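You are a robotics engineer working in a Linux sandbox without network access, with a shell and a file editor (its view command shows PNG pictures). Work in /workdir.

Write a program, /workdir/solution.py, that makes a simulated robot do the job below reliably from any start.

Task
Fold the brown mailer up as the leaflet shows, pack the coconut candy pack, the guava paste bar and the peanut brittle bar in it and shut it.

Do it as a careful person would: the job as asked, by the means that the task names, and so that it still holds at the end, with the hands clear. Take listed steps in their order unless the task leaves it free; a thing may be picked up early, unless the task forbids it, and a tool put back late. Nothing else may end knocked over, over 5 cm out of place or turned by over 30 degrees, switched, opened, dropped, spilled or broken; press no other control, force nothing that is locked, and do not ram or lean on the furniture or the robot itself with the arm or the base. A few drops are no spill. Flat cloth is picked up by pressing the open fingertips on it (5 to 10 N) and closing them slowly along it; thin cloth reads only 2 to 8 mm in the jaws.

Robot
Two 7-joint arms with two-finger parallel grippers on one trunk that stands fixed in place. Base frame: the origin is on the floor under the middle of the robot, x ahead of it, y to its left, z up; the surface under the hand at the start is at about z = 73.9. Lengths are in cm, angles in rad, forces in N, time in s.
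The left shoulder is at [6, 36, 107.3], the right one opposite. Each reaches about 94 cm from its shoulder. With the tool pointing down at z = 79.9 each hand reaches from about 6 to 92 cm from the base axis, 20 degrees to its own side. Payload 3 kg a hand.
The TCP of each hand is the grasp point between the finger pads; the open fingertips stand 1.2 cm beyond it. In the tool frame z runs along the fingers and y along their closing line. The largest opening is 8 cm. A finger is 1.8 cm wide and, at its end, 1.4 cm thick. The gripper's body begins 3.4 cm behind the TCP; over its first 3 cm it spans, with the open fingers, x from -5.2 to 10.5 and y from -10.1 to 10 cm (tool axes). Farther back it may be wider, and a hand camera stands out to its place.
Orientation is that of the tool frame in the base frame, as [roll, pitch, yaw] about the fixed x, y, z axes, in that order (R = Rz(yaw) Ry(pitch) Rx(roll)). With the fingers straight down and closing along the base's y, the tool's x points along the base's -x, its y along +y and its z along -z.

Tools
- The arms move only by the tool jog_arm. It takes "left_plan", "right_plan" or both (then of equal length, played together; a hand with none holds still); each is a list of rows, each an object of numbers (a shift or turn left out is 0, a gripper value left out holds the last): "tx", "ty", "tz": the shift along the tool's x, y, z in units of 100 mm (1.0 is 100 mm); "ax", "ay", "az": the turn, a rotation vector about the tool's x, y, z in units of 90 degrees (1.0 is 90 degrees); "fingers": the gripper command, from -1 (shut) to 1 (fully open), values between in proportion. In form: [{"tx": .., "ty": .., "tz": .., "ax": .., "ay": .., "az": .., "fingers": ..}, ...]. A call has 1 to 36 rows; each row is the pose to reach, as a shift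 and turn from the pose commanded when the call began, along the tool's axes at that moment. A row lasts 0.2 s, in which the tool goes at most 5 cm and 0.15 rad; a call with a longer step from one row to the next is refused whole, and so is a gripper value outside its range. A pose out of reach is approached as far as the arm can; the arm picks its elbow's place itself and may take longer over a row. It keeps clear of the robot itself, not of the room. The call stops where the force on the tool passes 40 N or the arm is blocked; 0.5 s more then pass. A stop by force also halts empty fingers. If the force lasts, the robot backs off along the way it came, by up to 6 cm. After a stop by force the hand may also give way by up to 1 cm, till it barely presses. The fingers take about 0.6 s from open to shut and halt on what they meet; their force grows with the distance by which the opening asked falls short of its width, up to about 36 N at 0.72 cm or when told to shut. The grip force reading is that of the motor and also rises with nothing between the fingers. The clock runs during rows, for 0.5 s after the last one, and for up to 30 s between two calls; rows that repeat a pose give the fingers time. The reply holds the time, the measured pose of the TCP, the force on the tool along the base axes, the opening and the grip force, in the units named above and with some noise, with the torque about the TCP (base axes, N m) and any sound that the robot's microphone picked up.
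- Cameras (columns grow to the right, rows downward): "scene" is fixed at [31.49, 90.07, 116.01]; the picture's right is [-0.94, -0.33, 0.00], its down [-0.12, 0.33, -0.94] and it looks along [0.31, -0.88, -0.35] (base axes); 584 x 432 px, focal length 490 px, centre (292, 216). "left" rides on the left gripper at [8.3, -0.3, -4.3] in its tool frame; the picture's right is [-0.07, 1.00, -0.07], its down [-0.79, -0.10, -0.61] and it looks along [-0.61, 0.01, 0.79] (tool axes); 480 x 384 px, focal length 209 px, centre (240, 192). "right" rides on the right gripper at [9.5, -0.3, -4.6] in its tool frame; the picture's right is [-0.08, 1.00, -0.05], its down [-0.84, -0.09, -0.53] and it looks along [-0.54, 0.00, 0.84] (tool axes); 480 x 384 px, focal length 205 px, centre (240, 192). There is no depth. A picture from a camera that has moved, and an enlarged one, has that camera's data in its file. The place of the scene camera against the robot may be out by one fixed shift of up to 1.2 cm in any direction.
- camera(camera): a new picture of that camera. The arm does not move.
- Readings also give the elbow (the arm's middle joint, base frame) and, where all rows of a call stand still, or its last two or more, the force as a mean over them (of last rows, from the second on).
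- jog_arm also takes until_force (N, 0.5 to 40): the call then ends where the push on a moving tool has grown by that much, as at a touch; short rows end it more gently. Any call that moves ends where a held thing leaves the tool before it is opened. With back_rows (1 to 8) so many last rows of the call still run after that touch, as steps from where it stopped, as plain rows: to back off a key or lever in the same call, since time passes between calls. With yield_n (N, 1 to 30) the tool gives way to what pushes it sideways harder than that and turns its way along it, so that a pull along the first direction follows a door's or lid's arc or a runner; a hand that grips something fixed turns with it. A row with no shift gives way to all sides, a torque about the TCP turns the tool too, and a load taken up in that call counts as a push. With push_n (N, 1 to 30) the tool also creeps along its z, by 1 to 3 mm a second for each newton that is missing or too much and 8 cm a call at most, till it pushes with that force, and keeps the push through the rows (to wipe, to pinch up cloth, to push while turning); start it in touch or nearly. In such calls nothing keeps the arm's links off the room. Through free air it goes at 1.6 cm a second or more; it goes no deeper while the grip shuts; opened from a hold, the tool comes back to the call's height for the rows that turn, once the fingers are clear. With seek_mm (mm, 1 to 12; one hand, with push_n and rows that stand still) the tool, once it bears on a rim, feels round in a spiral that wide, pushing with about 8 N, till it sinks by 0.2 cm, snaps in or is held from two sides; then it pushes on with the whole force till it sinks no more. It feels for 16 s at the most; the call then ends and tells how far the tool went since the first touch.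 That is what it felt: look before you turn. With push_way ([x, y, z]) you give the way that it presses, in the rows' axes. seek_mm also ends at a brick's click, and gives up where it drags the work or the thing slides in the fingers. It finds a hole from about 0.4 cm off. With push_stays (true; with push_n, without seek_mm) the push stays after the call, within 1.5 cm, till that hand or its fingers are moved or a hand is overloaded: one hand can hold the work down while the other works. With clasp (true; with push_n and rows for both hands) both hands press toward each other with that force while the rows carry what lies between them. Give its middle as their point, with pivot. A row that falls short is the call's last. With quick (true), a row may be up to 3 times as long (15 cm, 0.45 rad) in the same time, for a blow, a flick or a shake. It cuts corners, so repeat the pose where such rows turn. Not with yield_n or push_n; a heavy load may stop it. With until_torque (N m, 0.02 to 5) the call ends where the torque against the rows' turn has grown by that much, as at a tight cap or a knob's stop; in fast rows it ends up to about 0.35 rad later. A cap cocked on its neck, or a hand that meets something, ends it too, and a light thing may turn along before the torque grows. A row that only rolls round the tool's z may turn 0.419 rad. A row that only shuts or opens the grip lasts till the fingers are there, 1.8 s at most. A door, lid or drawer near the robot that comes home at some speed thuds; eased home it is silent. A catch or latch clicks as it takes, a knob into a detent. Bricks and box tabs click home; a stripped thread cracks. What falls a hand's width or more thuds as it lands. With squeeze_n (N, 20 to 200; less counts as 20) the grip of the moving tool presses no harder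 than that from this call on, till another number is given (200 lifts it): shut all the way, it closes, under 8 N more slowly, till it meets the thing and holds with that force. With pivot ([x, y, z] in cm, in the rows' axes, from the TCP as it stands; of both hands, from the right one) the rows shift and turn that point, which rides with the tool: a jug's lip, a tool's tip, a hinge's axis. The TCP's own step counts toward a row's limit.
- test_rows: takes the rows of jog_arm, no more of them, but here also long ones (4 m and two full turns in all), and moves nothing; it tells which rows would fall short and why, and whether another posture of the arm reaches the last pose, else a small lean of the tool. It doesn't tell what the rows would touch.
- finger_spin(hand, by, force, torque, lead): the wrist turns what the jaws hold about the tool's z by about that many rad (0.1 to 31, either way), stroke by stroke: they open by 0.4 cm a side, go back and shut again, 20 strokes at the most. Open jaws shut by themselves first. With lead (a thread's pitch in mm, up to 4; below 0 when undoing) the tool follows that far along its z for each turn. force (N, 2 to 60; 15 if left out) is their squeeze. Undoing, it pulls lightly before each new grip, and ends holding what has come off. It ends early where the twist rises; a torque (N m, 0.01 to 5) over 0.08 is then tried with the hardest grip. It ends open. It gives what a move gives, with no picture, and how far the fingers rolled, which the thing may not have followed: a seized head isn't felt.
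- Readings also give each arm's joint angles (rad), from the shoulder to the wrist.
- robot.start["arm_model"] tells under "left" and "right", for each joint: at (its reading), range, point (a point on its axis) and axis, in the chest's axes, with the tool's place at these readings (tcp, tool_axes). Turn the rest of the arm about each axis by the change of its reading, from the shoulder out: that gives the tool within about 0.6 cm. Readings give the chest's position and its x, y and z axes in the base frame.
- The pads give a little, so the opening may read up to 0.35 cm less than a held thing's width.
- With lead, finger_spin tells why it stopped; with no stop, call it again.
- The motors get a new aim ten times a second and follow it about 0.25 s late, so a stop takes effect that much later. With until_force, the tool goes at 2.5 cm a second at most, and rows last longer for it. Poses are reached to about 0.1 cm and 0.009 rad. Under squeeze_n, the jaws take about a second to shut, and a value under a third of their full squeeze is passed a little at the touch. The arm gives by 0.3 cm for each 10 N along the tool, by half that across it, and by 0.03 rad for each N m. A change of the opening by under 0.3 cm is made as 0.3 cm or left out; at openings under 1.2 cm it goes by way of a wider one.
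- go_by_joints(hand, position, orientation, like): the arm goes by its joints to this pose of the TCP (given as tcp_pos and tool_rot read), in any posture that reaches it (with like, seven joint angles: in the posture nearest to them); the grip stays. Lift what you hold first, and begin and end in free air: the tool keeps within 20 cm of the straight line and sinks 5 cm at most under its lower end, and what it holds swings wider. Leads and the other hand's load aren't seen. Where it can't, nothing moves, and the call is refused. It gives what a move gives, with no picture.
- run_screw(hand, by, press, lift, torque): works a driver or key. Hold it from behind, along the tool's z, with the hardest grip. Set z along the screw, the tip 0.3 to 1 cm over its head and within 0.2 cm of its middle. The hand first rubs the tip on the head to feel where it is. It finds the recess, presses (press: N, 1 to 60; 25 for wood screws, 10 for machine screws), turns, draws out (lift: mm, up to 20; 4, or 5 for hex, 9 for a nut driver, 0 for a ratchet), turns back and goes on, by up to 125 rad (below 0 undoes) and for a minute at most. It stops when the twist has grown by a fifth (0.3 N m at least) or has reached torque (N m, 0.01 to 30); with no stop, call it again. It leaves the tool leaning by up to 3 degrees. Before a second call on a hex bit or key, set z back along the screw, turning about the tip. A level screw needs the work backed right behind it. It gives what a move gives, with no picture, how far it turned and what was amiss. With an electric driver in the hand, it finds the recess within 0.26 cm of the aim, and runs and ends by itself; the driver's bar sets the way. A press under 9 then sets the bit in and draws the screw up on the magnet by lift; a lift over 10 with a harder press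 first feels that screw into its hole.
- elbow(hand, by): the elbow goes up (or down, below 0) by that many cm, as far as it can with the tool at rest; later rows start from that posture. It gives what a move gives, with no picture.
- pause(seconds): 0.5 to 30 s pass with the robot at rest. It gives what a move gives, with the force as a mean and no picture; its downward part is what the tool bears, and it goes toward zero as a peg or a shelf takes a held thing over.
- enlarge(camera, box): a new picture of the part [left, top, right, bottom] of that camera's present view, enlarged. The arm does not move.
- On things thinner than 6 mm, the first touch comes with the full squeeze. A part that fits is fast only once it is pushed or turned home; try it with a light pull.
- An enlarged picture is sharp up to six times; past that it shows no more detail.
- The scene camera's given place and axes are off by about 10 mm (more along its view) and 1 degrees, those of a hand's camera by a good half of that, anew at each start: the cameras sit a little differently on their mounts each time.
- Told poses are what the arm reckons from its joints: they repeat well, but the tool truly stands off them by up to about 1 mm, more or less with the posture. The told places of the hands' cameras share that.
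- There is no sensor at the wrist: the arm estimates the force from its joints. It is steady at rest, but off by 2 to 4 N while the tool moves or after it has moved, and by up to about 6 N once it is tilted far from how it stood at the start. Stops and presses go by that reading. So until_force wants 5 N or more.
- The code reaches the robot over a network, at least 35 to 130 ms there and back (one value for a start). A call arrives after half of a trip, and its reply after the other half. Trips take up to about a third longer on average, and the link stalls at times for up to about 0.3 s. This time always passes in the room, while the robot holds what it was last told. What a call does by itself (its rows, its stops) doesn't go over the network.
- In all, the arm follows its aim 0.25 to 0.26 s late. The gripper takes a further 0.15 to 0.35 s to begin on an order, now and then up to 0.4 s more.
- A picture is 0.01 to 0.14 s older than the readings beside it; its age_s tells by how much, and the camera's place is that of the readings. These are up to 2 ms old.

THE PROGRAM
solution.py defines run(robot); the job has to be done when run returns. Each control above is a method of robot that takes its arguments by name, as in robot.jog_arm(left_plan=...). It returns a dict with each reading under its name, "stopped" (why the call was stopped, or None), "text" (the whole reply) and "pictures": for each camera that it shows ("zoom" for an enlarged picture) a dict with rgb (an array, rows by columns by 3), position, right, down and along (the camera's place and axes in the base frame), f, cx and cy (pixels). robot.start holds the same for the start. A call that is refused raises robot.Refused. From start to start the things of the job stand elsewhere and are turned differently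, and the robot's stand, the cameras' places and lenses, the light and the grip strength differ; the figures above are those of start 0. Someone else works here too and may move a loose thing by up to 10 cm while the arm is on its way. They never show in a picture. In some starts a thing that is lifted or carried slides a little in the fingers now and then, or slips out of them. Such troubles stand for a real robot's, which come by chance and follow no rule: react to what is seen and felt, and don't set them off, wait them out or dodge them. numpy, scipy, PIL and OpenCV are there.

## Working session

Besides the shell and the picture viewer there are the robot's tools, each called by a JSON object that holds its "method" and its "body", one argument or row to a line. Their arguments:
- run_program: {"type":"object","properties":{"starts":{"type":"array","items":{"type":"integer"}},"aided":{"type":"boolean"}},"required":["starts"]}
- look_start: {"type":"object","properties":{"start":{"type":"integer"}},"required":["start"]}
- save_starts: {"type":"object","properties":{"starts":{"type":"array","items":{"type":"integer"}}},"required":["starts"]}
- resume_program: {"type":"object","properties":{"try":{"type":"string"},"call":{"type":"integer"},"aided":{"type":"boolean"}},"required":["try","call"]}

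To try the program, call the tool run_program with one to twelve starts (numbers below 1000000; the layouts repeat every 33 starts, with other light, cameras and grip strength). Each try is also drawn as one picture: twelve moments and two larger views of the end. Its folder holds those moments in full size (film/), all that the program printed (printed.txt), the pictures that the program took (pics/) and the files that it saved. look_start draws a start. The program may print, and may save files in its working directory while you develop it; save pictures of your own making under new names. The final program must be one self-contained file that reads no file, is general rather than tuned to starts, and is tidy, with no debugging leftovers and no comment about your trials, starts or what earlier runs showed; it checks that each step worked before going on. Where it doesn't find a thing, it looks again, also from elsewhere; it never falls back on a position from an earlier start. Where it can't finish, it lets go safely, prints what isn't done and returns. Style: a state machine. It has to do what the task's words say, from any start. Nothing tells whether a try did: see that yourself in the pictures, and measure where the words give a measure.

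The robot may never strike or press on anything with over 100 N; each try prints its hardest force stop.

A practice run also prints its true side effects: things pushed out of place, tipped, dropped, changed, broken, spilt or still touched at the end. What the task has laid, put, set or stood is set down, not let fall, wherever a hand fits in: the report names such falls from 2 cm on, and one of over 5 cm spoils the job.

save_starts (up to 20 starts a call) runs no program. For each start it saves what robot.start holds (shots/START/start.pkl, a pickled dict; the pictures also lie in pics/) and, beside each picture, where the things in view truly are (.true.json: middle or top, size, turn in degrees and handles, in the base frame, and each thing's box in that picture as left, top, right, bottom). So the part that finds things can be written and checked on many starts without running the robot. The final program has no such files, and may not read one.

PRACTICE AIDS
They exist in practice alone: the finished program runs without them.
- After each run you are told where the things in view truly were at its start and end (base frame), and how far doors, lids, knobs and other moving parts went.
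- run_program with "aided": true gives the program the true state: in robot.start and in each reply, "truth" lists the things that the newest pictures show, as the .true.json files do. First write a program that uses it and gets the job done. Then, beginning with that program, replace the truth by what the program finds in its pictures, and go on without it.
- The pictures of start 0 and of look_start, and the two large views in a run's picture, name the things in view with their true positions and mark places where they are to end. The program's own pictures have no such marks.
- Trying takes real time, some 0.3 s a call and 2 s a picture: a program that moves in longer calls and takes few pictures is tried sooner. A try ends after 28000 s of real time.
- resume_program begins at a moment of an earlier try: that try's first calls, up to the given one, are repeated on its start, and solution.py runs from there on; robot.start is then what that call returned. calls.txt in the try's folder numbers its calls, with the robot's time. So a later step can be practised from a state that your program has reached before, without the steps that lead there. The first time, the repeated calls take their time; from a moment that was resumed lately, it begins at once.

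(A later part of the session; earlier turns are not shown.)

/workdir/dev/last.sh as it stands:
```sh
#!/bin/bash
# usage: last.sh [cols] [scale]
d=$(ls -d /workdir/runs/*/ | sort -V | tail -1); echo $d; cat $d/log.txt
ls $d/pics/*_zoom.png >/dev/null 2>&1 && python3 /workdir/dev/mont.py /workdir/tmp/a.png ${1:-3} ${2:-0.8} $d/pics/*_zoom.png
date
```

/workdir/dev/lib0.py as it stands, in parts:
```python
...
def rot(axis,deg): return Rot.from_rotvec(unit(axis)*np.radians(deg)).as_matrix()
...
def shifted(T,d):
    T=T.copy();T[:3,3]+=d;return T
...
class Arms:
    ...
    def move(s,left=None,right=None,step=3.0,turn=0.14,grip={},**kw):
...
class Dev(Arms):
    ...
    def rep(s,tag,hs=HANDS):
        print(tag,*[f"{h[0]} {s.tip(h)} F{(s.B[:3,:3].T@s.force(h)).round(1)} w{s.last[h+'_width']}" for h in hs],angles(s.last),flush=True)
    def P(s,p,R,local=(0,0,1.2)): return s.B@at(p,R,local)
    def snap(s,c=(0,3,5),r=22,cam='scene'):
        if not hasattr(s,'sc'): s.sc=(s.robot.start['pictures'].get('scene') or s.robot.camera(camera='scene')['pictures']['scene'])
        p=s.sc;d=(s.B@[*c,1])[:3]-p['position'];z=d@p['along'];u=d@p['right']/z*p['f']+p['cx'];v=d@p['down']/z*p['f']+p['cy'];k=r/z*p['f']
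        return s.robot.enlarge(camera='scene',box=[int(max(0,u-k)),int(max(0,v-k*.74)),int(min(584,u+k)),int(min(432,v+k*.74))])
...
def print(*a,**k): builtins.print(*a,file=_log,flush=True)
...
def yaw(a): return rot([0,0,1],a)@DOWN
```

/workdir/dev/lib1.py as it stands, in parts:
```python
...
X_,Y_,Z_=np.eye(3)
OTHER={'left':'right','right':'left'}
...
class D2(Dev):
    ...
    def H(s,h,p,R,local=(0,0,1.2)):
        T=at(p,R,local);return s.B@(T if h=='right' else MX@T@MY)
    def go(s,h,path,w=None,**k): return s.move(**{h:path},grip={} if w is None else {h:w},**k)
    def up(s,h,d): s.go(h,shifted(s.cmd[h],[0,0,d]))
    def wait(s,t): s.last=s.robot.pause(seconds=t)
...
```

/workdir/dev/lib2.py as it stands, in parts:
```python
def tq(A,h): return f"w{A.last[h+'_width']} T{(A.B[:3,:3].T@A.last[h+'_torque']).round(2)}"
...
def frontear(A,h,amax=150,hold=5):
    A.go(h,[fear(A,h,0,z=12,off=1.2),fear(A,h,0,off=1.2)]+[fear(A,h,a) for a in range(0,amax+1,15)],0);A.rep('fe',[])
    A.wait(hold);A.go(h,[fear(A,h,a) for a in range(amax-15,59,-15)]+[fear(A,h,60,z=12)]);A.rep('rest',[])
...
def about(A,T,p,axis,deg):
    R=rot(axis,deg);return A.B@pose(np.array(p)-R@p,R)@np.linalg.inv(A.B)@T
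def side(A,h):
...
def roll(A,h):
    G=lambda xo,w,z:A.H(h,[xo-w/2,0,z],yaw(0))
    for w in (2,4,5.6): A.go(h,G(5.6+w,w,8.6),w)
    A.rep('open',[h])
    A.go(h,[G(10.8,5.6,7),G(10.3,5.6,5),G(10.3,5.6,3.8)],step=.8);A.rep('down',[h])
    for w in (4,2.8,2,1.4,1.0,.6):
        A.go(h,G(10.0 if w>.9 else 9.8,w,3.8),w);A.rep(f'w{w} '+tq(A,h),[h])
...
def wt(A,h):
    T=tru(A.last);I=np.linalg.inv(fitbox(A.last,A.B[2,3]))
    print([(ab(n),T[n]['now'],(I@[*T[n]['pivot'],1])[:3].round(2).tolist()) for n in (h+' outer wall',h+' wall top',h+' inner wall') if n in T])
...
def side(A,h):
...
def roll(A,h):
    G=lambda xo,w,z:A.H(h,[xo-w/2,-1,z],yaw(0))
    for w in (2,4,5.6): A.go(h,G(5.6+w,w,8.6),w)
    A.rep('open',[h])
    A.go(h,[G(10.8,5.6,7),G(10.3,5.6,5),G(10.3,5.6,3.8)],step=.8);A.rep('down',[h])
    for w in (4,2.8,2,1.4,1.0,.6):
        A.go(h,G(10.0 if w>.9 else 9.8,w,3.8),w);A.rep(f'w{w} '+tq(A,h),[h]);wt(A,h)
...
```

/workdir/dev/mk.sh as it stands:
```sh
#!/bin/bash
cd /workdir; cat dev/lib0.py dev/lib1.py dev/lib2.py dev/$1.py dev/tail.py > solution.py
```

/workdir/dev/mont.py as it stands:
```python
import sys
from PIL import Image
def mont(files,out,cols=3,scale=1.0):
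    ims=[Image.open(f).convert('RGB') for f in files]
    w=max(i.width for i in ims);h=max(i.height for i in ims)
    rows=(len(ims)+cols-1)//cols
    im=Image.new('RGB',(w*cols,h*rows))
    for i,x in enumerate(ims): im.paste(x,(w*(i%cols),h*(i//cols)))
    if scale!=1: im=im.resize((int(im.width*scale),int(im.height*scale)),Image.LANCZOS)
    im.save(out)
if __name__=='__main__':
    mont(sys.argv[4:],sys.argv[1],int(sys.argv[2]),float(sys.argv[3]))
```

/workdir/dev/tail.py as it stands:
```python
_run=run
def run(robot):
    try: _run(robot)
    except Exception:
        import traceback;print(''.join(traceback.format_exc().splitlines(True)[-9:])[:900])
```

```bash
cd /workdir; cat >> dev/lib2.py <<'EOF'
def backear(A,h,hold=5,wc=2.2):
    R=rot(X_,15)@rot(Y_,75)@yaw(-90);W=4.6
    S=lambda x,y,z,ly=0:A.H(h,[x,y,z],R,(0,ly,1.2))
    sg=np.sign((R@[0,1,0])[1])
    def E(a,r,z):
        t=np.radians(a);p=np.array([9.49,5.65])+r*np.array([np.cos(t),-np.sin(t)])+.15*np.array([np.sin(t),np.cos(t)])
        return S(p[0]+.2,p[1],z,-sg*(W/2+(1.4 if a<=90 else 0)))
    A.go(h,[A.H(h,[24,0,14],yaw(-25)),A.H(h,[24,5,10],rot(Y_,35)@yaw(-60)),S(20,14.5,7),S(16,14.5,5),S(12.6,14.5,5)],W)
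    A.go(h,[E(0,3.8,4),E(25,4.4,4),E(45,4.6,4.2)],step=1.5);A.rep('45',[h])
    for p in ((60,4.5,4.6),(75,4.3,5.0),(90,4.1,5.2),(105,2.6,5.4),(120,2.6,5.4),(135,2.7,5.3)): A.go(h,E(*p),step=.8);A.rep(str(p[0]),[h])
    ya=6.15
    A.go(h,S(6.7,ya,5.6,sg*W/2));A.rep('in',[h])
    for w in (3.4,wc): A.go(h,[S(6.7,ya,5.6,sg*w/2)],w,step=.2);A.rep('sq '+tq(A,h),[h])
    A.wait(hold)
    for w in (3.4,): A.go(h,[S(6.7,ya,5.6,sg*w/2)],w,step=.2);A.rep('op '+tq(A,h),[h])
    A.go(h,[S(9,ya,5.6,sg*w/2)],step=.8);A.rep('out',[])
    A.go(h,[S(16,ya,5.6,sg*w/2),S(22,2,8)],step=1.5);A.rep('rest',[])
EOF
cat > dev/e21.py <<'EOF'
def run(robot):
    A=D2(robot,73.885);A.cmd['left'][2,3]-=.2
    backear(A,'right');side(A,'right');roll(A,'right');A.snap((9,0,5),12)
EOF
bash dev/mk.sh e21
```

```text
(no output)
```

{"method": "resume_program", "body": {
  "try": "053_start0",
  "call": 66,
  "aided": true
}}

```text
start 0: the program ran to its end; ended at 227 s after 38 calls; force stops 0; side effects: sweets box front is still touched; sweets box right side is still touched; sweets box right inner is still touched; picture: runs/055_start0/film.png
truly, at the start (base frame, cm): brown mailer middle [54.9, -8.9, 74.0], turned -126.0 degrees; coconut candy pack middle [55.5, -48.6, 74.7]; brown mailer inside top [55.2, -9.1, 74.2], turned -126.0 degrees; guava paste bar middle [36.4, -34.7, 74.7], turned 133.0 degrees; peanut brittle bar middle [47.3, 25.6, 74.6], turned -139.0 degrees; brown mailer left front ear middle [54.4, 6.3, 74.0], turned to -0.0 degrees (shut 90.0, open 0.0); brown mailer front wall middle [47.3, -3.4, 74.0], turned to 0.0 degrees (shut 90.0, open 0.0); brown mailer left outer wall middle [62.8, 2.2, 74.0], turned to -0.0 degrees (shut 90.0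, open 0.0); brown mailer left wall top middle [65.2, 5.5, 74.0], turned to 0.0 degrees (shut 90.0, open 0.0); brown mailer left inner wall middle [67.6, 8.8, 74.0], turned to 0.0 degrees (shut 90.0, open 0.0); brown mailer right front ear middle [40.4, -13.2, 74.0], turned to -0.0 degrees (shut 90.0, open 0.0); brown mailer right inner wall middle [42.2, -26.5, 74.0], turned to 0.0 degrees (shut 90.0, open 0.0); brown mailer right wall top middle [44.6, -23.2, 74.0], turned to 0.0 degrees (shut 90.0, open 0.0); brown mailer right back ear middle [55.4, -24.0, 74.0], turned to 0.0 degrees (shut 90.0, open 0.0); brown mailer left back ear middle [69.4, -4.5, 74.0], turned to 0.0 degrees (shut 90.0, open 0.0); brown mailer right outer wall middle [47.0, -19.9, 74.0], turned to -0.0 degrees (shut 90.0, open 0.0)
truly, at the end (base frame, cm): brown mailer middle [42.3, -4.6, 74.1], turned -91.0 degrees; coconut candy pack middle [55.5, -48.6, 74.7]; brown mailer inside top [42.7, -4.6, 74.2], turned -91.0 degrees; guava paste bar middle [40.0, -48.1, 74.7], turned 180.0 degrees; peanut brittle bar middle [46.9, 25.9, 74.6], turned -145.0 degrees; brown mailer right inner wall middle [42.1, -12.8, 78.0], turned to 71.6 degrees (shut 90.0, open 0.0); brown mailer right outer wall middle [42.1, -14.5, 77.8], turned to 89.3 degrees (shut 90.0, open 0.0); brown mailer right front ear middle [38.9, -14.0, 77.7], turned to 89.5 degrees (shut 90.0, open 0.0); brown mailer right wall top middle [42.1, -14.1, 81.6], turned to 92.7 degrees (shut 90.0, open 0.0); brown mailer right back ear middle [45.3, -14.2, 77.7], turned to 89.5 degrees (shut 90.0, open 0.0); brown mailer left front ear middle [36.8, 7.5, 77.6], turned to 0.6 degrees (shut 90.0, open 0.0); brown mailer front wall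 middle [36.6, -4.5, 77.8], turned to 89.6 degrees (shut 90.0, open 0.0); brown mailer left outer wall middle [42.5, 9.0, 74.0], turned to 0.4 degrees (shut 90.0, open 0.0); brown mailer right lid wing middle [47.9, -16.2, 87.0], turned to 0.6 degrees (shut 90.0, open 0.0); brown mailer back wall middle [48.0, -4.7, 77.8], turned to 88.7 degrees (shut 90.0, open 0.0); brown mailer left wall top middle [42.6, 13.1, 74.1], turned to 0.1 degrees (shut 90.0, open 0.0)
truly, parts that move: brown mailer left front ear turns from 90 (shut) to 0 (open) degrees: -0 at the start, -0 to 0.6 on the way, 0.6 at the end; brown mailer front wall turns from 90 (shut) to 0 (open) degrees: 0 at the start, 0 to 90.3 on the way, 89.6 at the end; brown mailer left outer wall turns from 90 (shut) to 0 (open) degrees: -0 at the start, -0 to 0.5 on the way, 0.4 at the end; brown mailer left wall top turns from 90 (shut) to 0 (open) degrees: 0 at the start, 0 to 0.1 on the way, 0.1 at the end; brown mailer left inner wall turns from 90 (shut) to 0 (open) degrees: 0 at the start, 0 to 0.1 on the way, 0 at the end; brown mailer right front ear turns from 90 (shut) to 0 (open) degrees: -0 at the start, -0 to 151.6 on the way, 89.5 at the end; brown mailer right inner wall turns from 90 (shut) to 0 (open) degrees: 0 at the start, 0 to 71.6 on the way, 71.6 at the end; brown mailer right wall top turns from 90 (shut) to 0 (open) degrees: 0 at the start, 0 to 99.5 on the way, 92.7 at the end
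```

```bash
cd /workdir; bash dev/last.sh 1 1
```

```text
/workdir/runs/055_start0/
45 r[13.1  6.1  5.2]F[4 2 1] FW=90 RBE=39 RFE=87 ROW=-1 | [ 0.1 -0.2  0.1] -0.9 t0
60 r[12.1  5.4  5.6]F[4 0 0] RBE=58 | [ 0.1 -0.1  0.1] -0.6 t0
75 r[10.9  5.1  6. ]F[6 1 0] BW=91 RBE=76 | [ 0.1 -0.1  0.1] -0.4 t0
90 r[9.8 5.1 6.2]F[5 1 0] BW=89 lid=1 RBE=91 | [ 0. -0. -0.] -0.2 t0
105 r[9.2 5.3 6.1]F[ 4 -1  1] RBE=104 ROW=-0 | [ 0. -0. -0.] -0.0 t0
120 r[8.5 5.5 6.1]F[ 4 -1 -1] RBE=116 | [ 0.  0. -0.] -0.0 t0
135 r[7.9 5.9 5.9]F[ 4 -2  0] BW=88 RBE=129 | [ 0. -0. -0.] -0.0 t0
in r[6.8 4.  5.1]F[5 3 1] BW=90 RBE=130 RFE=94 | [ 0.1 -0.2 -0. ] -0.9 t0
sq w3.43 T[ 0.19 -0.23 -0.01] r[6.7 4.4 5.2]F[ 4 -3  0] RBE=137 RFE=87 | [ 0. -0. -0.] -0.0 t0
sq w2.23 T[ 0.29 -0.14 -0.18] r[6.6 5.1 5.4]F[ 4 -3  1] RBE=154 | [0.  0.  0.1] 0.2 t0
op w3.43 T[ 0.25 -0.11  0.12] r[6.7 4.5 5.2]F[3 0 2] BW=91 RBE=139 | [ 0.  0. -0.] -0.1 t0
out BW=89 RBE=107 | [ 0. -0. -0.] -0.3 t0
rest LBE=-35 | [ 0.1 -0.  -0. ] -0.2 t0
lifted FW=64 LBE=-32 | [-0.1 -0.6  3.2] -0.3 t26
down l[-7.6 -5.7  4.9]F[-2 -1 10] FW=90 LBE=-27 RIW=8 ROW=15 RWT=8 | [ 0. -0. -0.] -0.1 t0
up r[19.4 -3.7  9.2]F[ 2  0 -3] ROW=41 | [ 0. -0. -0.] -0.1 t0
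s r[18.9 -1.   9. ]F[ 1 -2  0] RBE=90 RIW=6 ROW=46 RWT=6 | [ 0. -0. -0.] 0.0 t0
s r[14.8 -1.   9.4]F[ 3  0 -2] ROW=66 | [ 0. -0. -0.] -0.0 t0
s r[10.8 -1.1  9.7]F[ 2 -1 -2] RFE=89 RIW=4 ROW=89 RWT=4 | [ 0. -0. -0.] -0.0 t0
s r[ 8.5 -1.   9.7]F[ 5  0 -2] RIW=12 ROW=90 RWT=35 | [ 0.  0. -0.] 0.2 t0
s r[ 6.5 -1.1  8.8]F[ 2 -1  0] RIW=11 RWT=66 | [ 0.  0. -0.] 0.2 t0
open r[ 8.4 -1.   8.7]F[-2  0 -1] RIW=9 ROW=88 RWT=76 | [ 0.1  0.  -0. ] -0.1 t0
down r[ 7.4 -1.1  3.9]F[-1 -1  1] RIW=31 ROW=90 RWT=99 | [ 0.1  0.  -0. ] -0.1 t0
w4 w4.03 T[-0.08 -0.09 -0.08] r[ 8.  -1.   3.9]F[-2  0  0] RIW=41 | [ 0.1 -0.  -0. ] -0.2 t0
[('ROW', 90.3, [9.8, 0.03, 0.11]), ('RWT', 99.5, [9.8, 0.03, 7.61]), ('RIW', 40.6, [9.1, 0.01, 7.52])]
w2.8 w2.66 T[ 0.02 -0.06 -0.06] r[ 8.7 -1.   3.9]F[ 3 -2  0] RIW=56 | [ 0.1  0.  -0. ] -0.0 t0
[('ROW', 90.3, [9.8, -0.04, 0.11]), ('RWT', 99.3, [9.8, -0.04, 7.61]), ('RIW', 55.5, [9.1, -0.05, 7.52])]
w2 w2.16 T[ 0.07 -0.15  0.  ] r[ 8.9 -1.1  3.9]F[-4 -3  0] RIW=63 | [ 0.  0. -0.] -0.2 t0
[('ROW', 89.8, [9.83, -0.02, 0.11]), ('RWT', 98.6, [9.83, -0.02, 7.61]), ('RIW', 63.1, [9.23, 0.07, 7.52])]
w1.4 w1.94 T[-0.27  0.35  0.  ] r[ 9.1 -1.   3.9]F[-4 -2  1] RIW=70 RWT=94 | [0.1 0.1 0.1] 0.0 t0
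[('ROW', 89.3, [9.83, 0.01, 0.21]), ('RWT', 93.7, [9.93, 0.01, 7.71]), ('RIW', 70.2, [9.23, -0.0, 7.61])]
w1.0 w1.92 T[-0.12  0.36 -0.07] r[ 9.2 -1.   3.9]F[-9 -2  0] | [0.2 0.1 0.1] 0.0 t0
[('ROW', 89.3, [9.8, 0.01, 0.21]), ('RWT', 93.1, [9.9, 0.01, 7.71]), ('RIW', 71.1, [9.2, -0.0, 7.61])]
w0.6 w1.92 T[-0.12  0.36 -0.05] r[ 9.2 -1.   3.9]F[-8 -2  1] RIW=72 | [0.2 0.1 0.1] 0.0 t0
[('ROW', 89.3, [9.8, 0.01, 0.21]), ('RWT', 92.8, [9.9, 0.01, 7.71]), ('RIW', 71.5, [9.2, -0.0, 7.61])]
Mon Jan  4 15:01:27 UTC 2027
```

```bash
cd /workdir; tail -4 runs/055_start0/calls.txt | tr '\n' ';'; cat > dev/e21.py <<'EOF'
def run(robot):
    A=D2(robot,73.885);A.cmd['left'][2,3]-=.2;h='right'
    G=lambda t,w,z=3.8:A.H(h,[9.97,-1,z],rot(Y_,t)@yaw(0),(0,-w/2,1.2))
    print((yaw(0)@[0,1,0]))
    for t in (3,6,9,12,15,18,12,6,0,-3):
        A.go(h,G(t,A.last['right_width']),turn=.03);A.rep(f't{t} '+tq(A,h),[h]);wt(A,h)
    A.go(h,G(0,1));A.go(h,[A.cmd[h]],4);A.rep('open '+tq(A,h),[h]);wt(A,h)
EOF
bash dev/mk.sh e21
```

```text
101 225.8 s jog_arm;102 226.5 s jog_arm;103 226.6 s camera;104 226.6 s enlarge;
```

{"method": "resume_program", "body": {
  "try": "055_start0",
  "call": 102,
  "aided": true
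}}

```text
start 0: the program ran to its end; ended at 241 s after 12 calls; force stops 0; side effects: sweets box front is still touched; picture: runs/056_start0/film.png
truly, at the start (base frame, cm): brown mailer middle [54.9, -8.9, 74.0], turned -126.0 degrees; coconut candy pack middle [55.5, -48.6, 74.7]; brown mailer inside top [55.2, -9.1, 74.2], turned -126.0 degrees; guava paste bar middle [36.4, -34.7, 74.7], turned 133.0 degrees; peanut brittle bar middle [47.3, 25.6, 74.6], turned -139.0 degrees; brown mailer left front ear middle [54.4, 6.3, 74.0], turned to -0.0 degrees (shut 90.0, open 0.0); brown mailer front wall middle [47.3, -3.4, 74.0], turned to 0.0 degrees (shut 90.0, open 0.0); brown mailer left outer wall middle [62.8, 2.2, 74.0], turned to -0.0 degrees (shut 90.0, open 0.0); brown mailer left wall top middle [65.2, 5.5, 74.0], turned to 0.0 degrees (shut 90.0, open 0.0); brown mailer left inner wall middle [67.6, 8.8, 74.0], turned to 0.0 degrees (shut 90.0, open 0.0); brown mailer right front ear middle [40.4, -13.2, 74.0], turned to -0.0 degrees (shut 90.0, open 0.0); brown mailer right inner wall middle [42.2, -26.5, 74.0], turned to 0.0 degrees (shut 90.0, open 0.0); brown mailer right wall top middle [44.6, -23.2, 74.0], turned to 0.0 degrees (shut 90.0, open 0.0); brown mailer right back ear middle [55.4, -24.0, 74.0], turned to 0.0 degrees (shut 90.0, open 0.0); brown mailer left back ear middle [69.4, -4.5, 74.0], turned to 0.0 degrees (shut 90.0, open 0.0); brown mailer right outer wall middle [47.0, -19.9, 74.0], turned to -0.0 degrees (shut 90.0, open 0.0)
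truly, at the end (base frame, cm): brown mailer middle [42.3, -4.7, 74.1], turned -91.0 degrees; coconut candy pack middle [55.5, -48.6, 74.7]; brown mailer inside top [42.7, -4.7, 74.2], turned -91.0 degrees; guava paste bar middle [40.0, -48.1, 74.7], turned 180.0 degrees; peanut brittle bar middle [46.9, 25.9, 74.6], turned -145.0 degrees; brown mailer right inner wall middle [42.0, -13.8, 78.0], turned to 98.6 degrees (shut 90.0, open 0.0); brown mailer right outer wall middle [42.0, -14.5, 77.9], turned to 89.7 degrees (shut 90.0, open 0.0); brown mailer right front ear middle [38.8, -14.1, 77.8], turned to 89.5 degrees (shut 90.0, open 0.0); brown mailer right wall top middle [42.0, -14.2, 81.7], turned to 80.8 degrees (shut 90.0, open 0.0); brown mailer left front ear middle [36.9, 7.5, 77.6], turned to 0.6 degrees (shut 90.0, open 0.0); brown mailer front wall middle [36.5, -4.6, 77.8], turned to 89.1 degrees (shut 90.0, open 0.0); brown mailer left outer wall middle [42.6, 8.9, 74.0], turned to 0.5 degrees (shut 90.0, open 0.0); brown mailer right lid wing middle [47.9, -16.3, 87.1], turned to 0.6 degrees (shut 90.0, open 0.0); brown mailer back wall middle [48.0, -4.8, 77.8], turned to 88.1 degrees (shut 90.0, open 0.0); brown mailer left wall top middle [42.7, 13.0, 74.1], turned to 0.1 degrees (shut 90.0, open 0.0); brown mailer left back ear middle [49.5, 6.9, 77.6], turned to -27.1 degrees (shut 90.0, open 0.0)
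truly, parts that move: brown mailer left front ear turns from 90 (shut) to 0 (open) degrees: -0 at the start, -0 to 0.6 on the way, 0.6 at the end; brown mailer front wall turns from 90 (shut) to 0 (open) degrees: 0 at the start, 0 to 90.3 on the way, 89.1 at the end; brown mailer left outer wall turns from 90 (shut) to 0 (open) degrees: -0 at the start, -0 to 0.5 on the way, 0.5 at the end; brown mailer left wall top turns from 90 (shut) to 0 (open) degrees: 0 at the start, 0 to 0.1 on the way, 0.1 at the end; brown mailer left inner wall turns from 90 (shut) to 0 (open) degrees: 0 at the start, 0 to 0.1 on the way, 0 at the end; brown mailer right front ear turns from 90 (shut) to 0 (open) degrees: -0 at the start, -0 to 151.6 on the way, 89.5 at the end; brown mailer right inner wall turns from 90 (shut) to 0 (open) degrees: 0 at the start, 0 to 112.6 on the way, 98.6 at the end; brown mailer right wall top turns from 90 (shut) to 0 (open) degrees: 0 at the start, 0 to 99.5 on the way, 80.8 at the end
```

```bash
cd /workdir; bash dev/last.sh 1 1
```

```text
/workdir/runs/056_start0/
[-1.  0.  0.]
t3 w1.7 T[-0.11  0.35 -0.08] r[ 9.1 -1.1  3.9]F[-6 -3  3] BW=89 FW=90 RBE=89 RFE=90 RIW=82 ROW=89 RWT=86 | [ 0.  0. -0.] 0.0 t0
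[('ROW', 89.2, [9.8, 0.01, 0.11]), ('RWT', 85.5, [10.0, 0.01, 7.61]), ('RIW', 81.6, [9.3, -0.0, 7.71])]
t6 w1.49 T[ 0.02  0.15 -0.07] r[ 9.2 -1.1  4. ]F[-6 -5  4] RIW=92 RWT=78 | [ 0. -0. -0.] -0.2 t0
[('ROW', 89.3, [9.86, -0.0, 0.11]), ('RWT', 78.3, [9.96, -0.0, 7.61]), ('RIW', 92.1, [9.26, 0.08, 7.81])]
t9 w1.32 T[ 0.06 -0.41 -0.03] r[ 9.3 -1.1  4. ]F[-10  -3   2] RIW=100 RWT=74 | [ 0.1 -0.  -0. ] -0.2 t0
[('ROW', 89.5, [9.83, -0.02, 0.11]), ('RWT', 73.5, [9.93, -0.02, 7.61]), ('RIW', 99.5, [9.23, 0.07, 7.81])]
t12 w1.27 T[ 0.38 -0.75 -0.02] r[ 9.4 -1.1  4. ]F[-11  -3  -3] RIW=107 RWT=70 | [ 0.2 -0.  -0. ] -0.3 t0
[('ROW', 89.7, [9.82, -0.0, 0.11]), ('RWT', 69.7, [9.82, -0.0, 7.61]), ('RIW', 107.0, [9.22, -0.02, 7.91])]
t15 w1.25 T[ 0.21 -0.96  0.03] r[ 9.5 -1.1  4. ]F[-9 -3  2] RWT=72 | [ 0.2 -0.  -0. ] -0.5 t0
[('ROW', 89.9, [9.87, 0.0, 0.11]), ('RWT', 72.1, [9.87, 0.0, 7.61]), ('RIW', 108.0, [9.17, -0.02, 7.81])]
t18 w1.34 T[ 0.29 -1.05  0.01] r[ 9.4 -1.1  4.1]F[-11  -3   2] RIW=113 RWT=67 | [ 0.2 -0.  -0. ] -0.5 t0
[('ROW', 90.0, [9.87, 0.0, 0.11]), ('RWT', 67.3, [9.87, 0.0, 7.61]), ('RIW', 112.6, [9.17, -0.02, 7.91])]
t12 w1.18 T[ 0.07 -0.69  0.11] r[ 9.5 -1.1  4. ]F[-6 -3  2] RIW=102 RWT=78 | [ 0.2 -0.  -0. ] -0.5 t0
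[('ROW', 89.8, [9.87, 0.0, 0.11]), ('RWT', 77.8, [9.87, 0.0, 7.61]), ('RIW', 102.4, [9.17, -0.02, 7.81])]
   EXTRA {'heard': 'click, click'}
t6 w1.01 T[-0.05 -0.46  0.01] r[ 9.6 -1.1  3.9]F[-6 -5  6] RIW=100 RWT=81 | [ 0.2 -0.  -0. ] -0.5 t0 click, click
[('ROW', 89.7, [9.78, -0.0, 0.11]), ('RWT', 80.7, [9.88, 0.0, 7.61]), ('RIW', 99.6, [9.18, -0.02, 7.71])]
t0 w0.96 T[-0.28  0.01 -0.13] r[ 9.6 -1.1  3.9]F[-4 -2  5] | [ 0.2 -0.  -0. ] -0.5 t0
[('ROW', 90.1, [9.82, -0.01, 0.11]), ('RWT', 80.7, [9.82, -0.01, 7.61]), ('RIW', 99.6, [9.12, -0.03, 7.71])]
t-3 w0.98 T[0.16 0.06 0.01] r[ 9.7 -1.   3.9]F[-3 -3  3] | [ 0.1  0.  -0. ] -0.3 t0
[('ROW', 90.3, [9.85, 0.04, 0.11]), ('RWT', 80.8, [9.85, 0.04, 7.61]), ('RIW', 99.5, [9.15, 0.03, 7.71])]
open w4.06 T[-0.08 -0.21  0.04] r[ 9.6 -1.1  3.9]F[-1  1 -2] | [ 0.1 -0.   0.1] -0.4 t0
[('ROW', 89.7, [9.78, -0.01, 0.21]), ('RWT', 80.8, [9.78, -0.01, 7.71]), ('RIW', 98.6, [9.18, -0.02, 7.81])]
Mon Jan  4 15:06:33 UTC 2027
```

```bash
cd /workdir; cat >> dev/lib2.py <<'EOF'
def handover(A,h):
    o=OTHER[h];P=lambda z:A.H(h,[7.6,-5.65,z],yaw(90))
    A.go(h,[A.H(h,[18,-8,15],yaw(45)),P(12),P(5)],4);A.go(h,[A.cmd[h]]*5,(4,1.3));A.go(h,[A.cmd[h]],0);A.rep('pinch '+tq(A,h))
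    A.go(o,[A.cmd[o]],4);A.go(o,[shifted(A.cmd[o],[0,0,6]),A.H(o,[20,-8,15],yaw(45))]);A.go(h,shifted(A.cmd[h],[0,0,-.2]),step=.1);A.rep('held',[h])
def side(A,h,rigid=False):
    o=OTHER[h];T0=A.cmd[o]
    S=lambda x,z,t,w=0:A.H(h,[x,-1,z],rot(Y_,t)@yaw(0),(0,w/2+1.33,1.2))
    U=lambda x,z:A.H(h,[x,-3.6,z],rot(Y_,45)@yaw(-90),(.86,0,1.2))
    K=lambda a:about(A,shifted(T0,[0,0,.2]),[0,5.8,0],X_,-a)
    A.go(h,[U(27,9),U(27,2.7)],0)
    A.go(o,[K(a) for a in (5,12,19,26)],step=1);A.rep('lifted',[])
    A.go(h,[U(23.5,2.7)],step=1)
    A.move(**{o:[K(a) for a in (19,12,5,2)],h:[U(23.3,3.2),U(23.1,3.7),U(22.9,4.2),U(22.8,4.5)]},step=1);A.go(o,T0,step=.15);A.rep('down',[o])
    A.go(h,[U(21,7.5),U(18.8,9.8)],step=1);A.rep('up',[h])
    A.go(h,[S(*p) for p in ((18,10,50),(14,10.4,50),(9.8,10.6,45),(7.2,10.2,25),(5.2,8.8,5))],step=1);A.rep('s',[h])
def roll(A,h):
    G=lambda xo,w,z,t=0:A.H(h,[xo,-1,z],rot(Y_,t)@yaw(0),(0,-w/2,1.2))
    for w in (2,4,5.6): A.go(h,G(5.6+w,w,8.6),w)
    A.go(h,[G(10.8,5.6,7),G(10.3,5.6,5),G(10.3,5.6,3.8)],step=.8);A.rep('down',[h])
    for w in (4,2.8,2,1.4):
        A.go(h,G(10.0,max(w,1.9),3.8,-3),w);A.rep(f'w{w} '+tq(A,h),[h])
    A.go(h,[A.cmd[h]],0)
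    for t in (3,8,12,6,0):
        A.go(h,G(9.97,A.last[h+'_width'],3.8,t),turn=.03);A.rep(f't{t} '+tq(A,h),[h])
    A.go(h,[A.cmd[h]],4);A.up(h,6);A.rep('open',[])
EOF
cat > dev/e21.py <<'EOF'
def run(robot):
    A=D2(robot,73.885);A.cmd['left'][2,3]-=.2
    A.up('right',7);handover(A,'right');frontear(A,'left');backear(A,'left');side(A,'left');roll(A,'left');A.snap((0,0,8),20)
EOF
bash dev/mk.sh e21
```

```text
(no output)
```

{"method": "resume_program", "body": {
  "try": "056_start0",
  "call": 114,
  "aided": true
}}

```text
start 0: the program ran to its end; ended at 331 s after 50 calls; force stops 0; side effects: sweets box front is still touched; picture: runs/057_start0/film.png
truly, at the start (base frame, cm): brown mailer middle [54.9, -8.9, 74.0], turned -126.0 degrees; coconut candy pack middle [55.5, -48.6, 74.7]; brown mailer inside top [55.2, -9.1, 74.2], turned -126.0 degrees; guava paste bar middle [36.4, -34.7, 74.7], turned 133.0 degrees; peanut brittle bar middle [47.3, 25.6, 74.6], turned -139.0 degrees; brown mailer left front ear middle [54.4, 6.3, 74.0], turned to -0.0 degrees (shut 90.0, open 0.0); brown mailer front wall middle [47.3, -3.4, 74.0], turned to 0.0 degrees (shut 90.0, open 0.0); brown mailer left outer wall middle [62.8, 2.2, 74.0], turned to -0.0 degrees (shut 90.0, open 0.0); brown mailer left wall top middle [65.2, 5.5, 74.0], turned to 0.0 degrees (shut 90.0, open 0.0); brown mailer left inner wall middle [67.6, 8.8, 74.0], turned to 0.0 degrees (shut 90.0, open 0.0); brown mailer right front ear middle [40.4, -13.2, 74.0], turned to -0.0 degrees (shut 90.0, open 0.0); brown mailer right inner wall middle [42.2, -26.5, 74.0], turned to 0.0 degrees (shut 90.0, open 0.0); brown mailer right wall top middle [44.6, -23.2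, 74.0], turned to 0.0 degrees (shut 90.0, open 0.0); brown mailer right back ear middle [55.4, -24.0, 74.0], turned to 0.0 degrees (shut 90.0, open 0.0); brown mailer left back ear middle [69.4, -4.5, 74.0], turned to 0.0 degrees (shut 90.0, open 0.0); brown mailer right outer wall middle [47.0, -19.9, 74.0], turned to -0.0 degrees (shut 90.0, open 0.0)
truly, at the end (base frame, cm): brown mailer middle [42.3, -4.6, 74.0], turned -91.0 degrees; coconut candy pack middle [55.5, -48.6, 74.7]; brown mailer inside top [42.7, -4.6, 74.2], turned -91.0 degrees; peanut brittle bar middle [46.9, 25.9, 74.6], turned -145.0 degrees; brown mailer left wall top middle [42.6, 4.9, 81.6], turned to 78.3 degrees (shut 90.0, open 0.0); brown mailer right inner wall middle [42.1, -13.7, 77.9], turned to 98.5 degrees (shut 90.0, open 0.0); brown mailer right wall top middle [42.1, -14.1, 81.6], turned to 80.8 degrees (shut 90.0, open 0.0); brown mailer right outer wall middle [42.1, -14.4, 77.8], turned to 89.7 degrees (shut 90.0, open 0.0); brown mailer left inner wall middle [42.5, 4.5, 78.0], turned to 101.1 degrees (shut 90.0, open 0.0); brown mailer left outer wall middle [42.6, 5.2, 77.8], turned to 89.7 degrees (shut 90.0, open 0.0); brown mailer left lid wing middle [48.0, 6.8, 87.0], turned to 0.3 degrees (shut 90.0, open 0.0); brown mailer left front ear middle [39.4, 5.0, 77.6], turned to 89.5 degrees (shut 90.0, open 0.0); brown mailer front wall middle [36.7, -4.5, 77.8], turned to 89.8 degrees (shut 90.0, open 0.0); brown mailer left back ear middle [45.6, 4.8, 77.6], turned to 89.5 degrees (shut 90.0, open 0.0); brown mailer right back ear middle [45.2, -14.2, 77.6], turned to 89.5 degrees (shut 90.0, open 0.0); brown mailer lid middle [47.8, -4.7, 87.0], turned to 1.1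 degrees (shut 90.0, open 0.0)
truly, parts that move: brown mailer left front ear turns from 90 (shut) to 0 (open) degrees: -0 at the start, -0 to 150.9 on the way, 89.5 at the end; brown mailer front wall turns from 90 (shut) to 0 (open) degrees: 0 at the start, 0 to 90 on the way, 89.8 at the end; brown mailer left outer wall turns from 90 (shut) to 0 (open) degrees: -0 at the start, -0 to 90.3 on the way, 89.7 at the end; brown mailer left wall top turns from 90 (shut) to 0 (open) degrees: 0 at the start, 0 to 99.1 on the way, 78.3 at the end; brown mailer left inner wall turns from 90 (shut) to 0 (open) degrees: 0 at the start, 0 to 117.8 on the way, 101.1 at the end; brown mailer right front ear turns from 90 (shut) to 0 (open) degrees: -0 at the start, -0 to 90 on the way, 89.5 at the end; brown mailer right inner wall turns from 90 (shut) to 0 (open) degrees: 0 at the start, 0 to 112.6 on the way, 98.5 at the end; brown mailer right wall top turns from 90 (shut) to 0 (open) degrees: 0 at the start, 0 to 92.8 on the way, 80.8 at the end
```

```bash
cd /workdir; bash dev/last.sh 1 1
```

```text
/workdir/runs/057_start0/
pinch w0.29 T[ 0.12 -0.53  0.04] l[-7.8 -5.8  4.9]F[2 2 8] r[ 7.8 -5.7  4.7]F[-2  0  1] BW=88 FW=90 LBE=-27 RFE=90 RIW=99 ROW=90 RWT=81 | [-0.2  0.  -0. ] 0.3 t0
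held r[ 7.7 -5.6  4.7]F[ 1 -3  4] | [-0.2  0.1 -0. ] 0.3 t0
fe LFE=151 | [-0.1  0.1 -0. ] 0.2 t0
rest LFE=87 | [-0.2  0.1 -0. ] 0.2 t0
45 l[-13.4   6.    4.9]F[-1 -1 -3] BW=89 LBE=46 | [-0.3 -0.1 -0. ] 1.2 t0
60 l[-12.4   5.3   5.3]F[-1 -2 -2] LBE=61 | [-0.2 -0.  -0. ] 0.6 t0
75 l[-11.3   5.    5.7]F[-2 -3 -3] LBE=76 | [-0.2  0.   0.1] 0.2 t0
90 l[-10.2   5.    5.9]F[-3 -3 -2] LBE=89 | [-0.2  0.1  0.1] -0.0 t0
105 l[-9.5  5.2  5.8]F[-3 -3 -1] LBE=100 | [-0.1  0.2 -0. ] -0.4 t0
120 l[-8.9  5.5  5.8]F[-4 -4 -2] LBE=110 | [-0.1  0.2 -0. ] -0.6 t0
135 l[-8.2  5.7  5.7]F[-4 -3 -1] LBE=124 | [-0.1  0.2 -0. ] -0.6 t0
in l[-7.   3.9  4.8]F[-2  0 -1] LBE=128 LFE=97 | [-0.2 -0.  -0. ] 0.8 t0
sq w3.43 T[ 0.05 -0.45  0.19] l[-7.   4.3  4.9]F[-1 -4  0] BW=91 LBE=136 LFE=87 | [-0.2 -0.  -0. ] 0.0 t0
sq w2.21 T[-0.02 -0.19  0.04] l[-7.   5.   5.1]F[-1 -2  0] LBE=151 | [-0.2  0.  -0. ] -0.2 t0
op w3.43 T[ 0.01 -0.16  0.04] l[-7.   4.4  4.9]F[-1 -2  0] LBE=136 | [-0.2 -0.  -0. ] 0.0 t0
out LBE=105 | [-0.2  0.  -0. ] 0.2 t0
rest LBE=85 | [-0.2  0.  -0. ] 0.1 t0
lifted | [-0.2  0.9  2.6] -0.0 t26
down r[ 7.8 -5.6  4.7]F[ 0 -1  4] LIW=8 LOW=14 LWT=8 | [-0.1  0.1  0.1] -0.2 t0
up l[-19.7  -3.7   9. ]F[-2 -2 -2] LBE=86 LOW=40 | [-0.2  0.1  0.1] -0.0 t0
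s l[-6.8 -1.1  8.5]F[-1 -2  2] LBE=90 LFE=90 LIW=11 LOW=90 LWT=70 | [-0.1  0.1 -0. ] -0.2 t0
down l[-7.7 -1.1  3.7]F[ 1 -2  0] LIW=34 LWT=99 | [-0.1  0.1 -0. ] 0.1 t0
w4 w4.01 T[ 0.23 -0.   -0.04] l[-8.3 -1.1  3.5]F[ 2 -1  0] LIW=46 | [-0.2  0.1 -0. ] 0.3 t0
w2.8 w2.64 T[-0.06 -0.03 -0.1 ] l[-8.9 -1.1  3.5]F[0 0 0] LIW=60 | [-0.1  0.1 -0. ] 0.1 t0
w2 w2.28 T[-0.02 -0.49 -0.07] l[-9.2 -1.1  3.6]F[3 0 1] LIW=68 LWT=95 | [-0.2  0.1 -0. ] 0.3 t0
w1.4 w1.99 T[-0.05 -0.8  -0.08] l[-9.3 -1.1  3.7]F[ 3 -1  1] LIW=80 LWT=85 | [-0.3  0.1  0.1] -0.0 t0
t3 w0.94 T[-0.26  0.27 -0.1 ] l[-9.5 -1.1  3.6]F[-5  0  0] LIW=104 LWT=76 | [-0.   0.1 -0. ] 0.3 t0
t8 w1.06 T[0.04 0.57 0.09] l[-9.7 -1.1  3.7]F[ 4 -2 -1] LIW=111 LWT=69 | [-0.3  0.1  0.1] 0.6 t0
t12 w1.15 T[-0.06  0.6  -0.07] l[-9.7 -1.2  3.7]F[ 3 -2 -2] LIW=118 LWT=62 | [-0.3  0.1  0.1] 0.6 t0
t6 w1.01 T[-0.13  0.43  0.04] l[-9.7 -1.1  3.7]F[ 1 -1  2] LIW=109 LWT=71 | [-0.2  0.1 -0. ] 0.6 t0
t0 w0.94 T[ 0.09 -0.25  0.13] l[-9.7 -1.1  3.6]F[ 0  0 -1] LIW=102 LWT=78 | [-0.2  0.1 -0. ] 0.2 t0
open | [-0.1  0.1 -0. ] 0.1 t0
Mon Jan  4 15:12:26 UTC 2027
```

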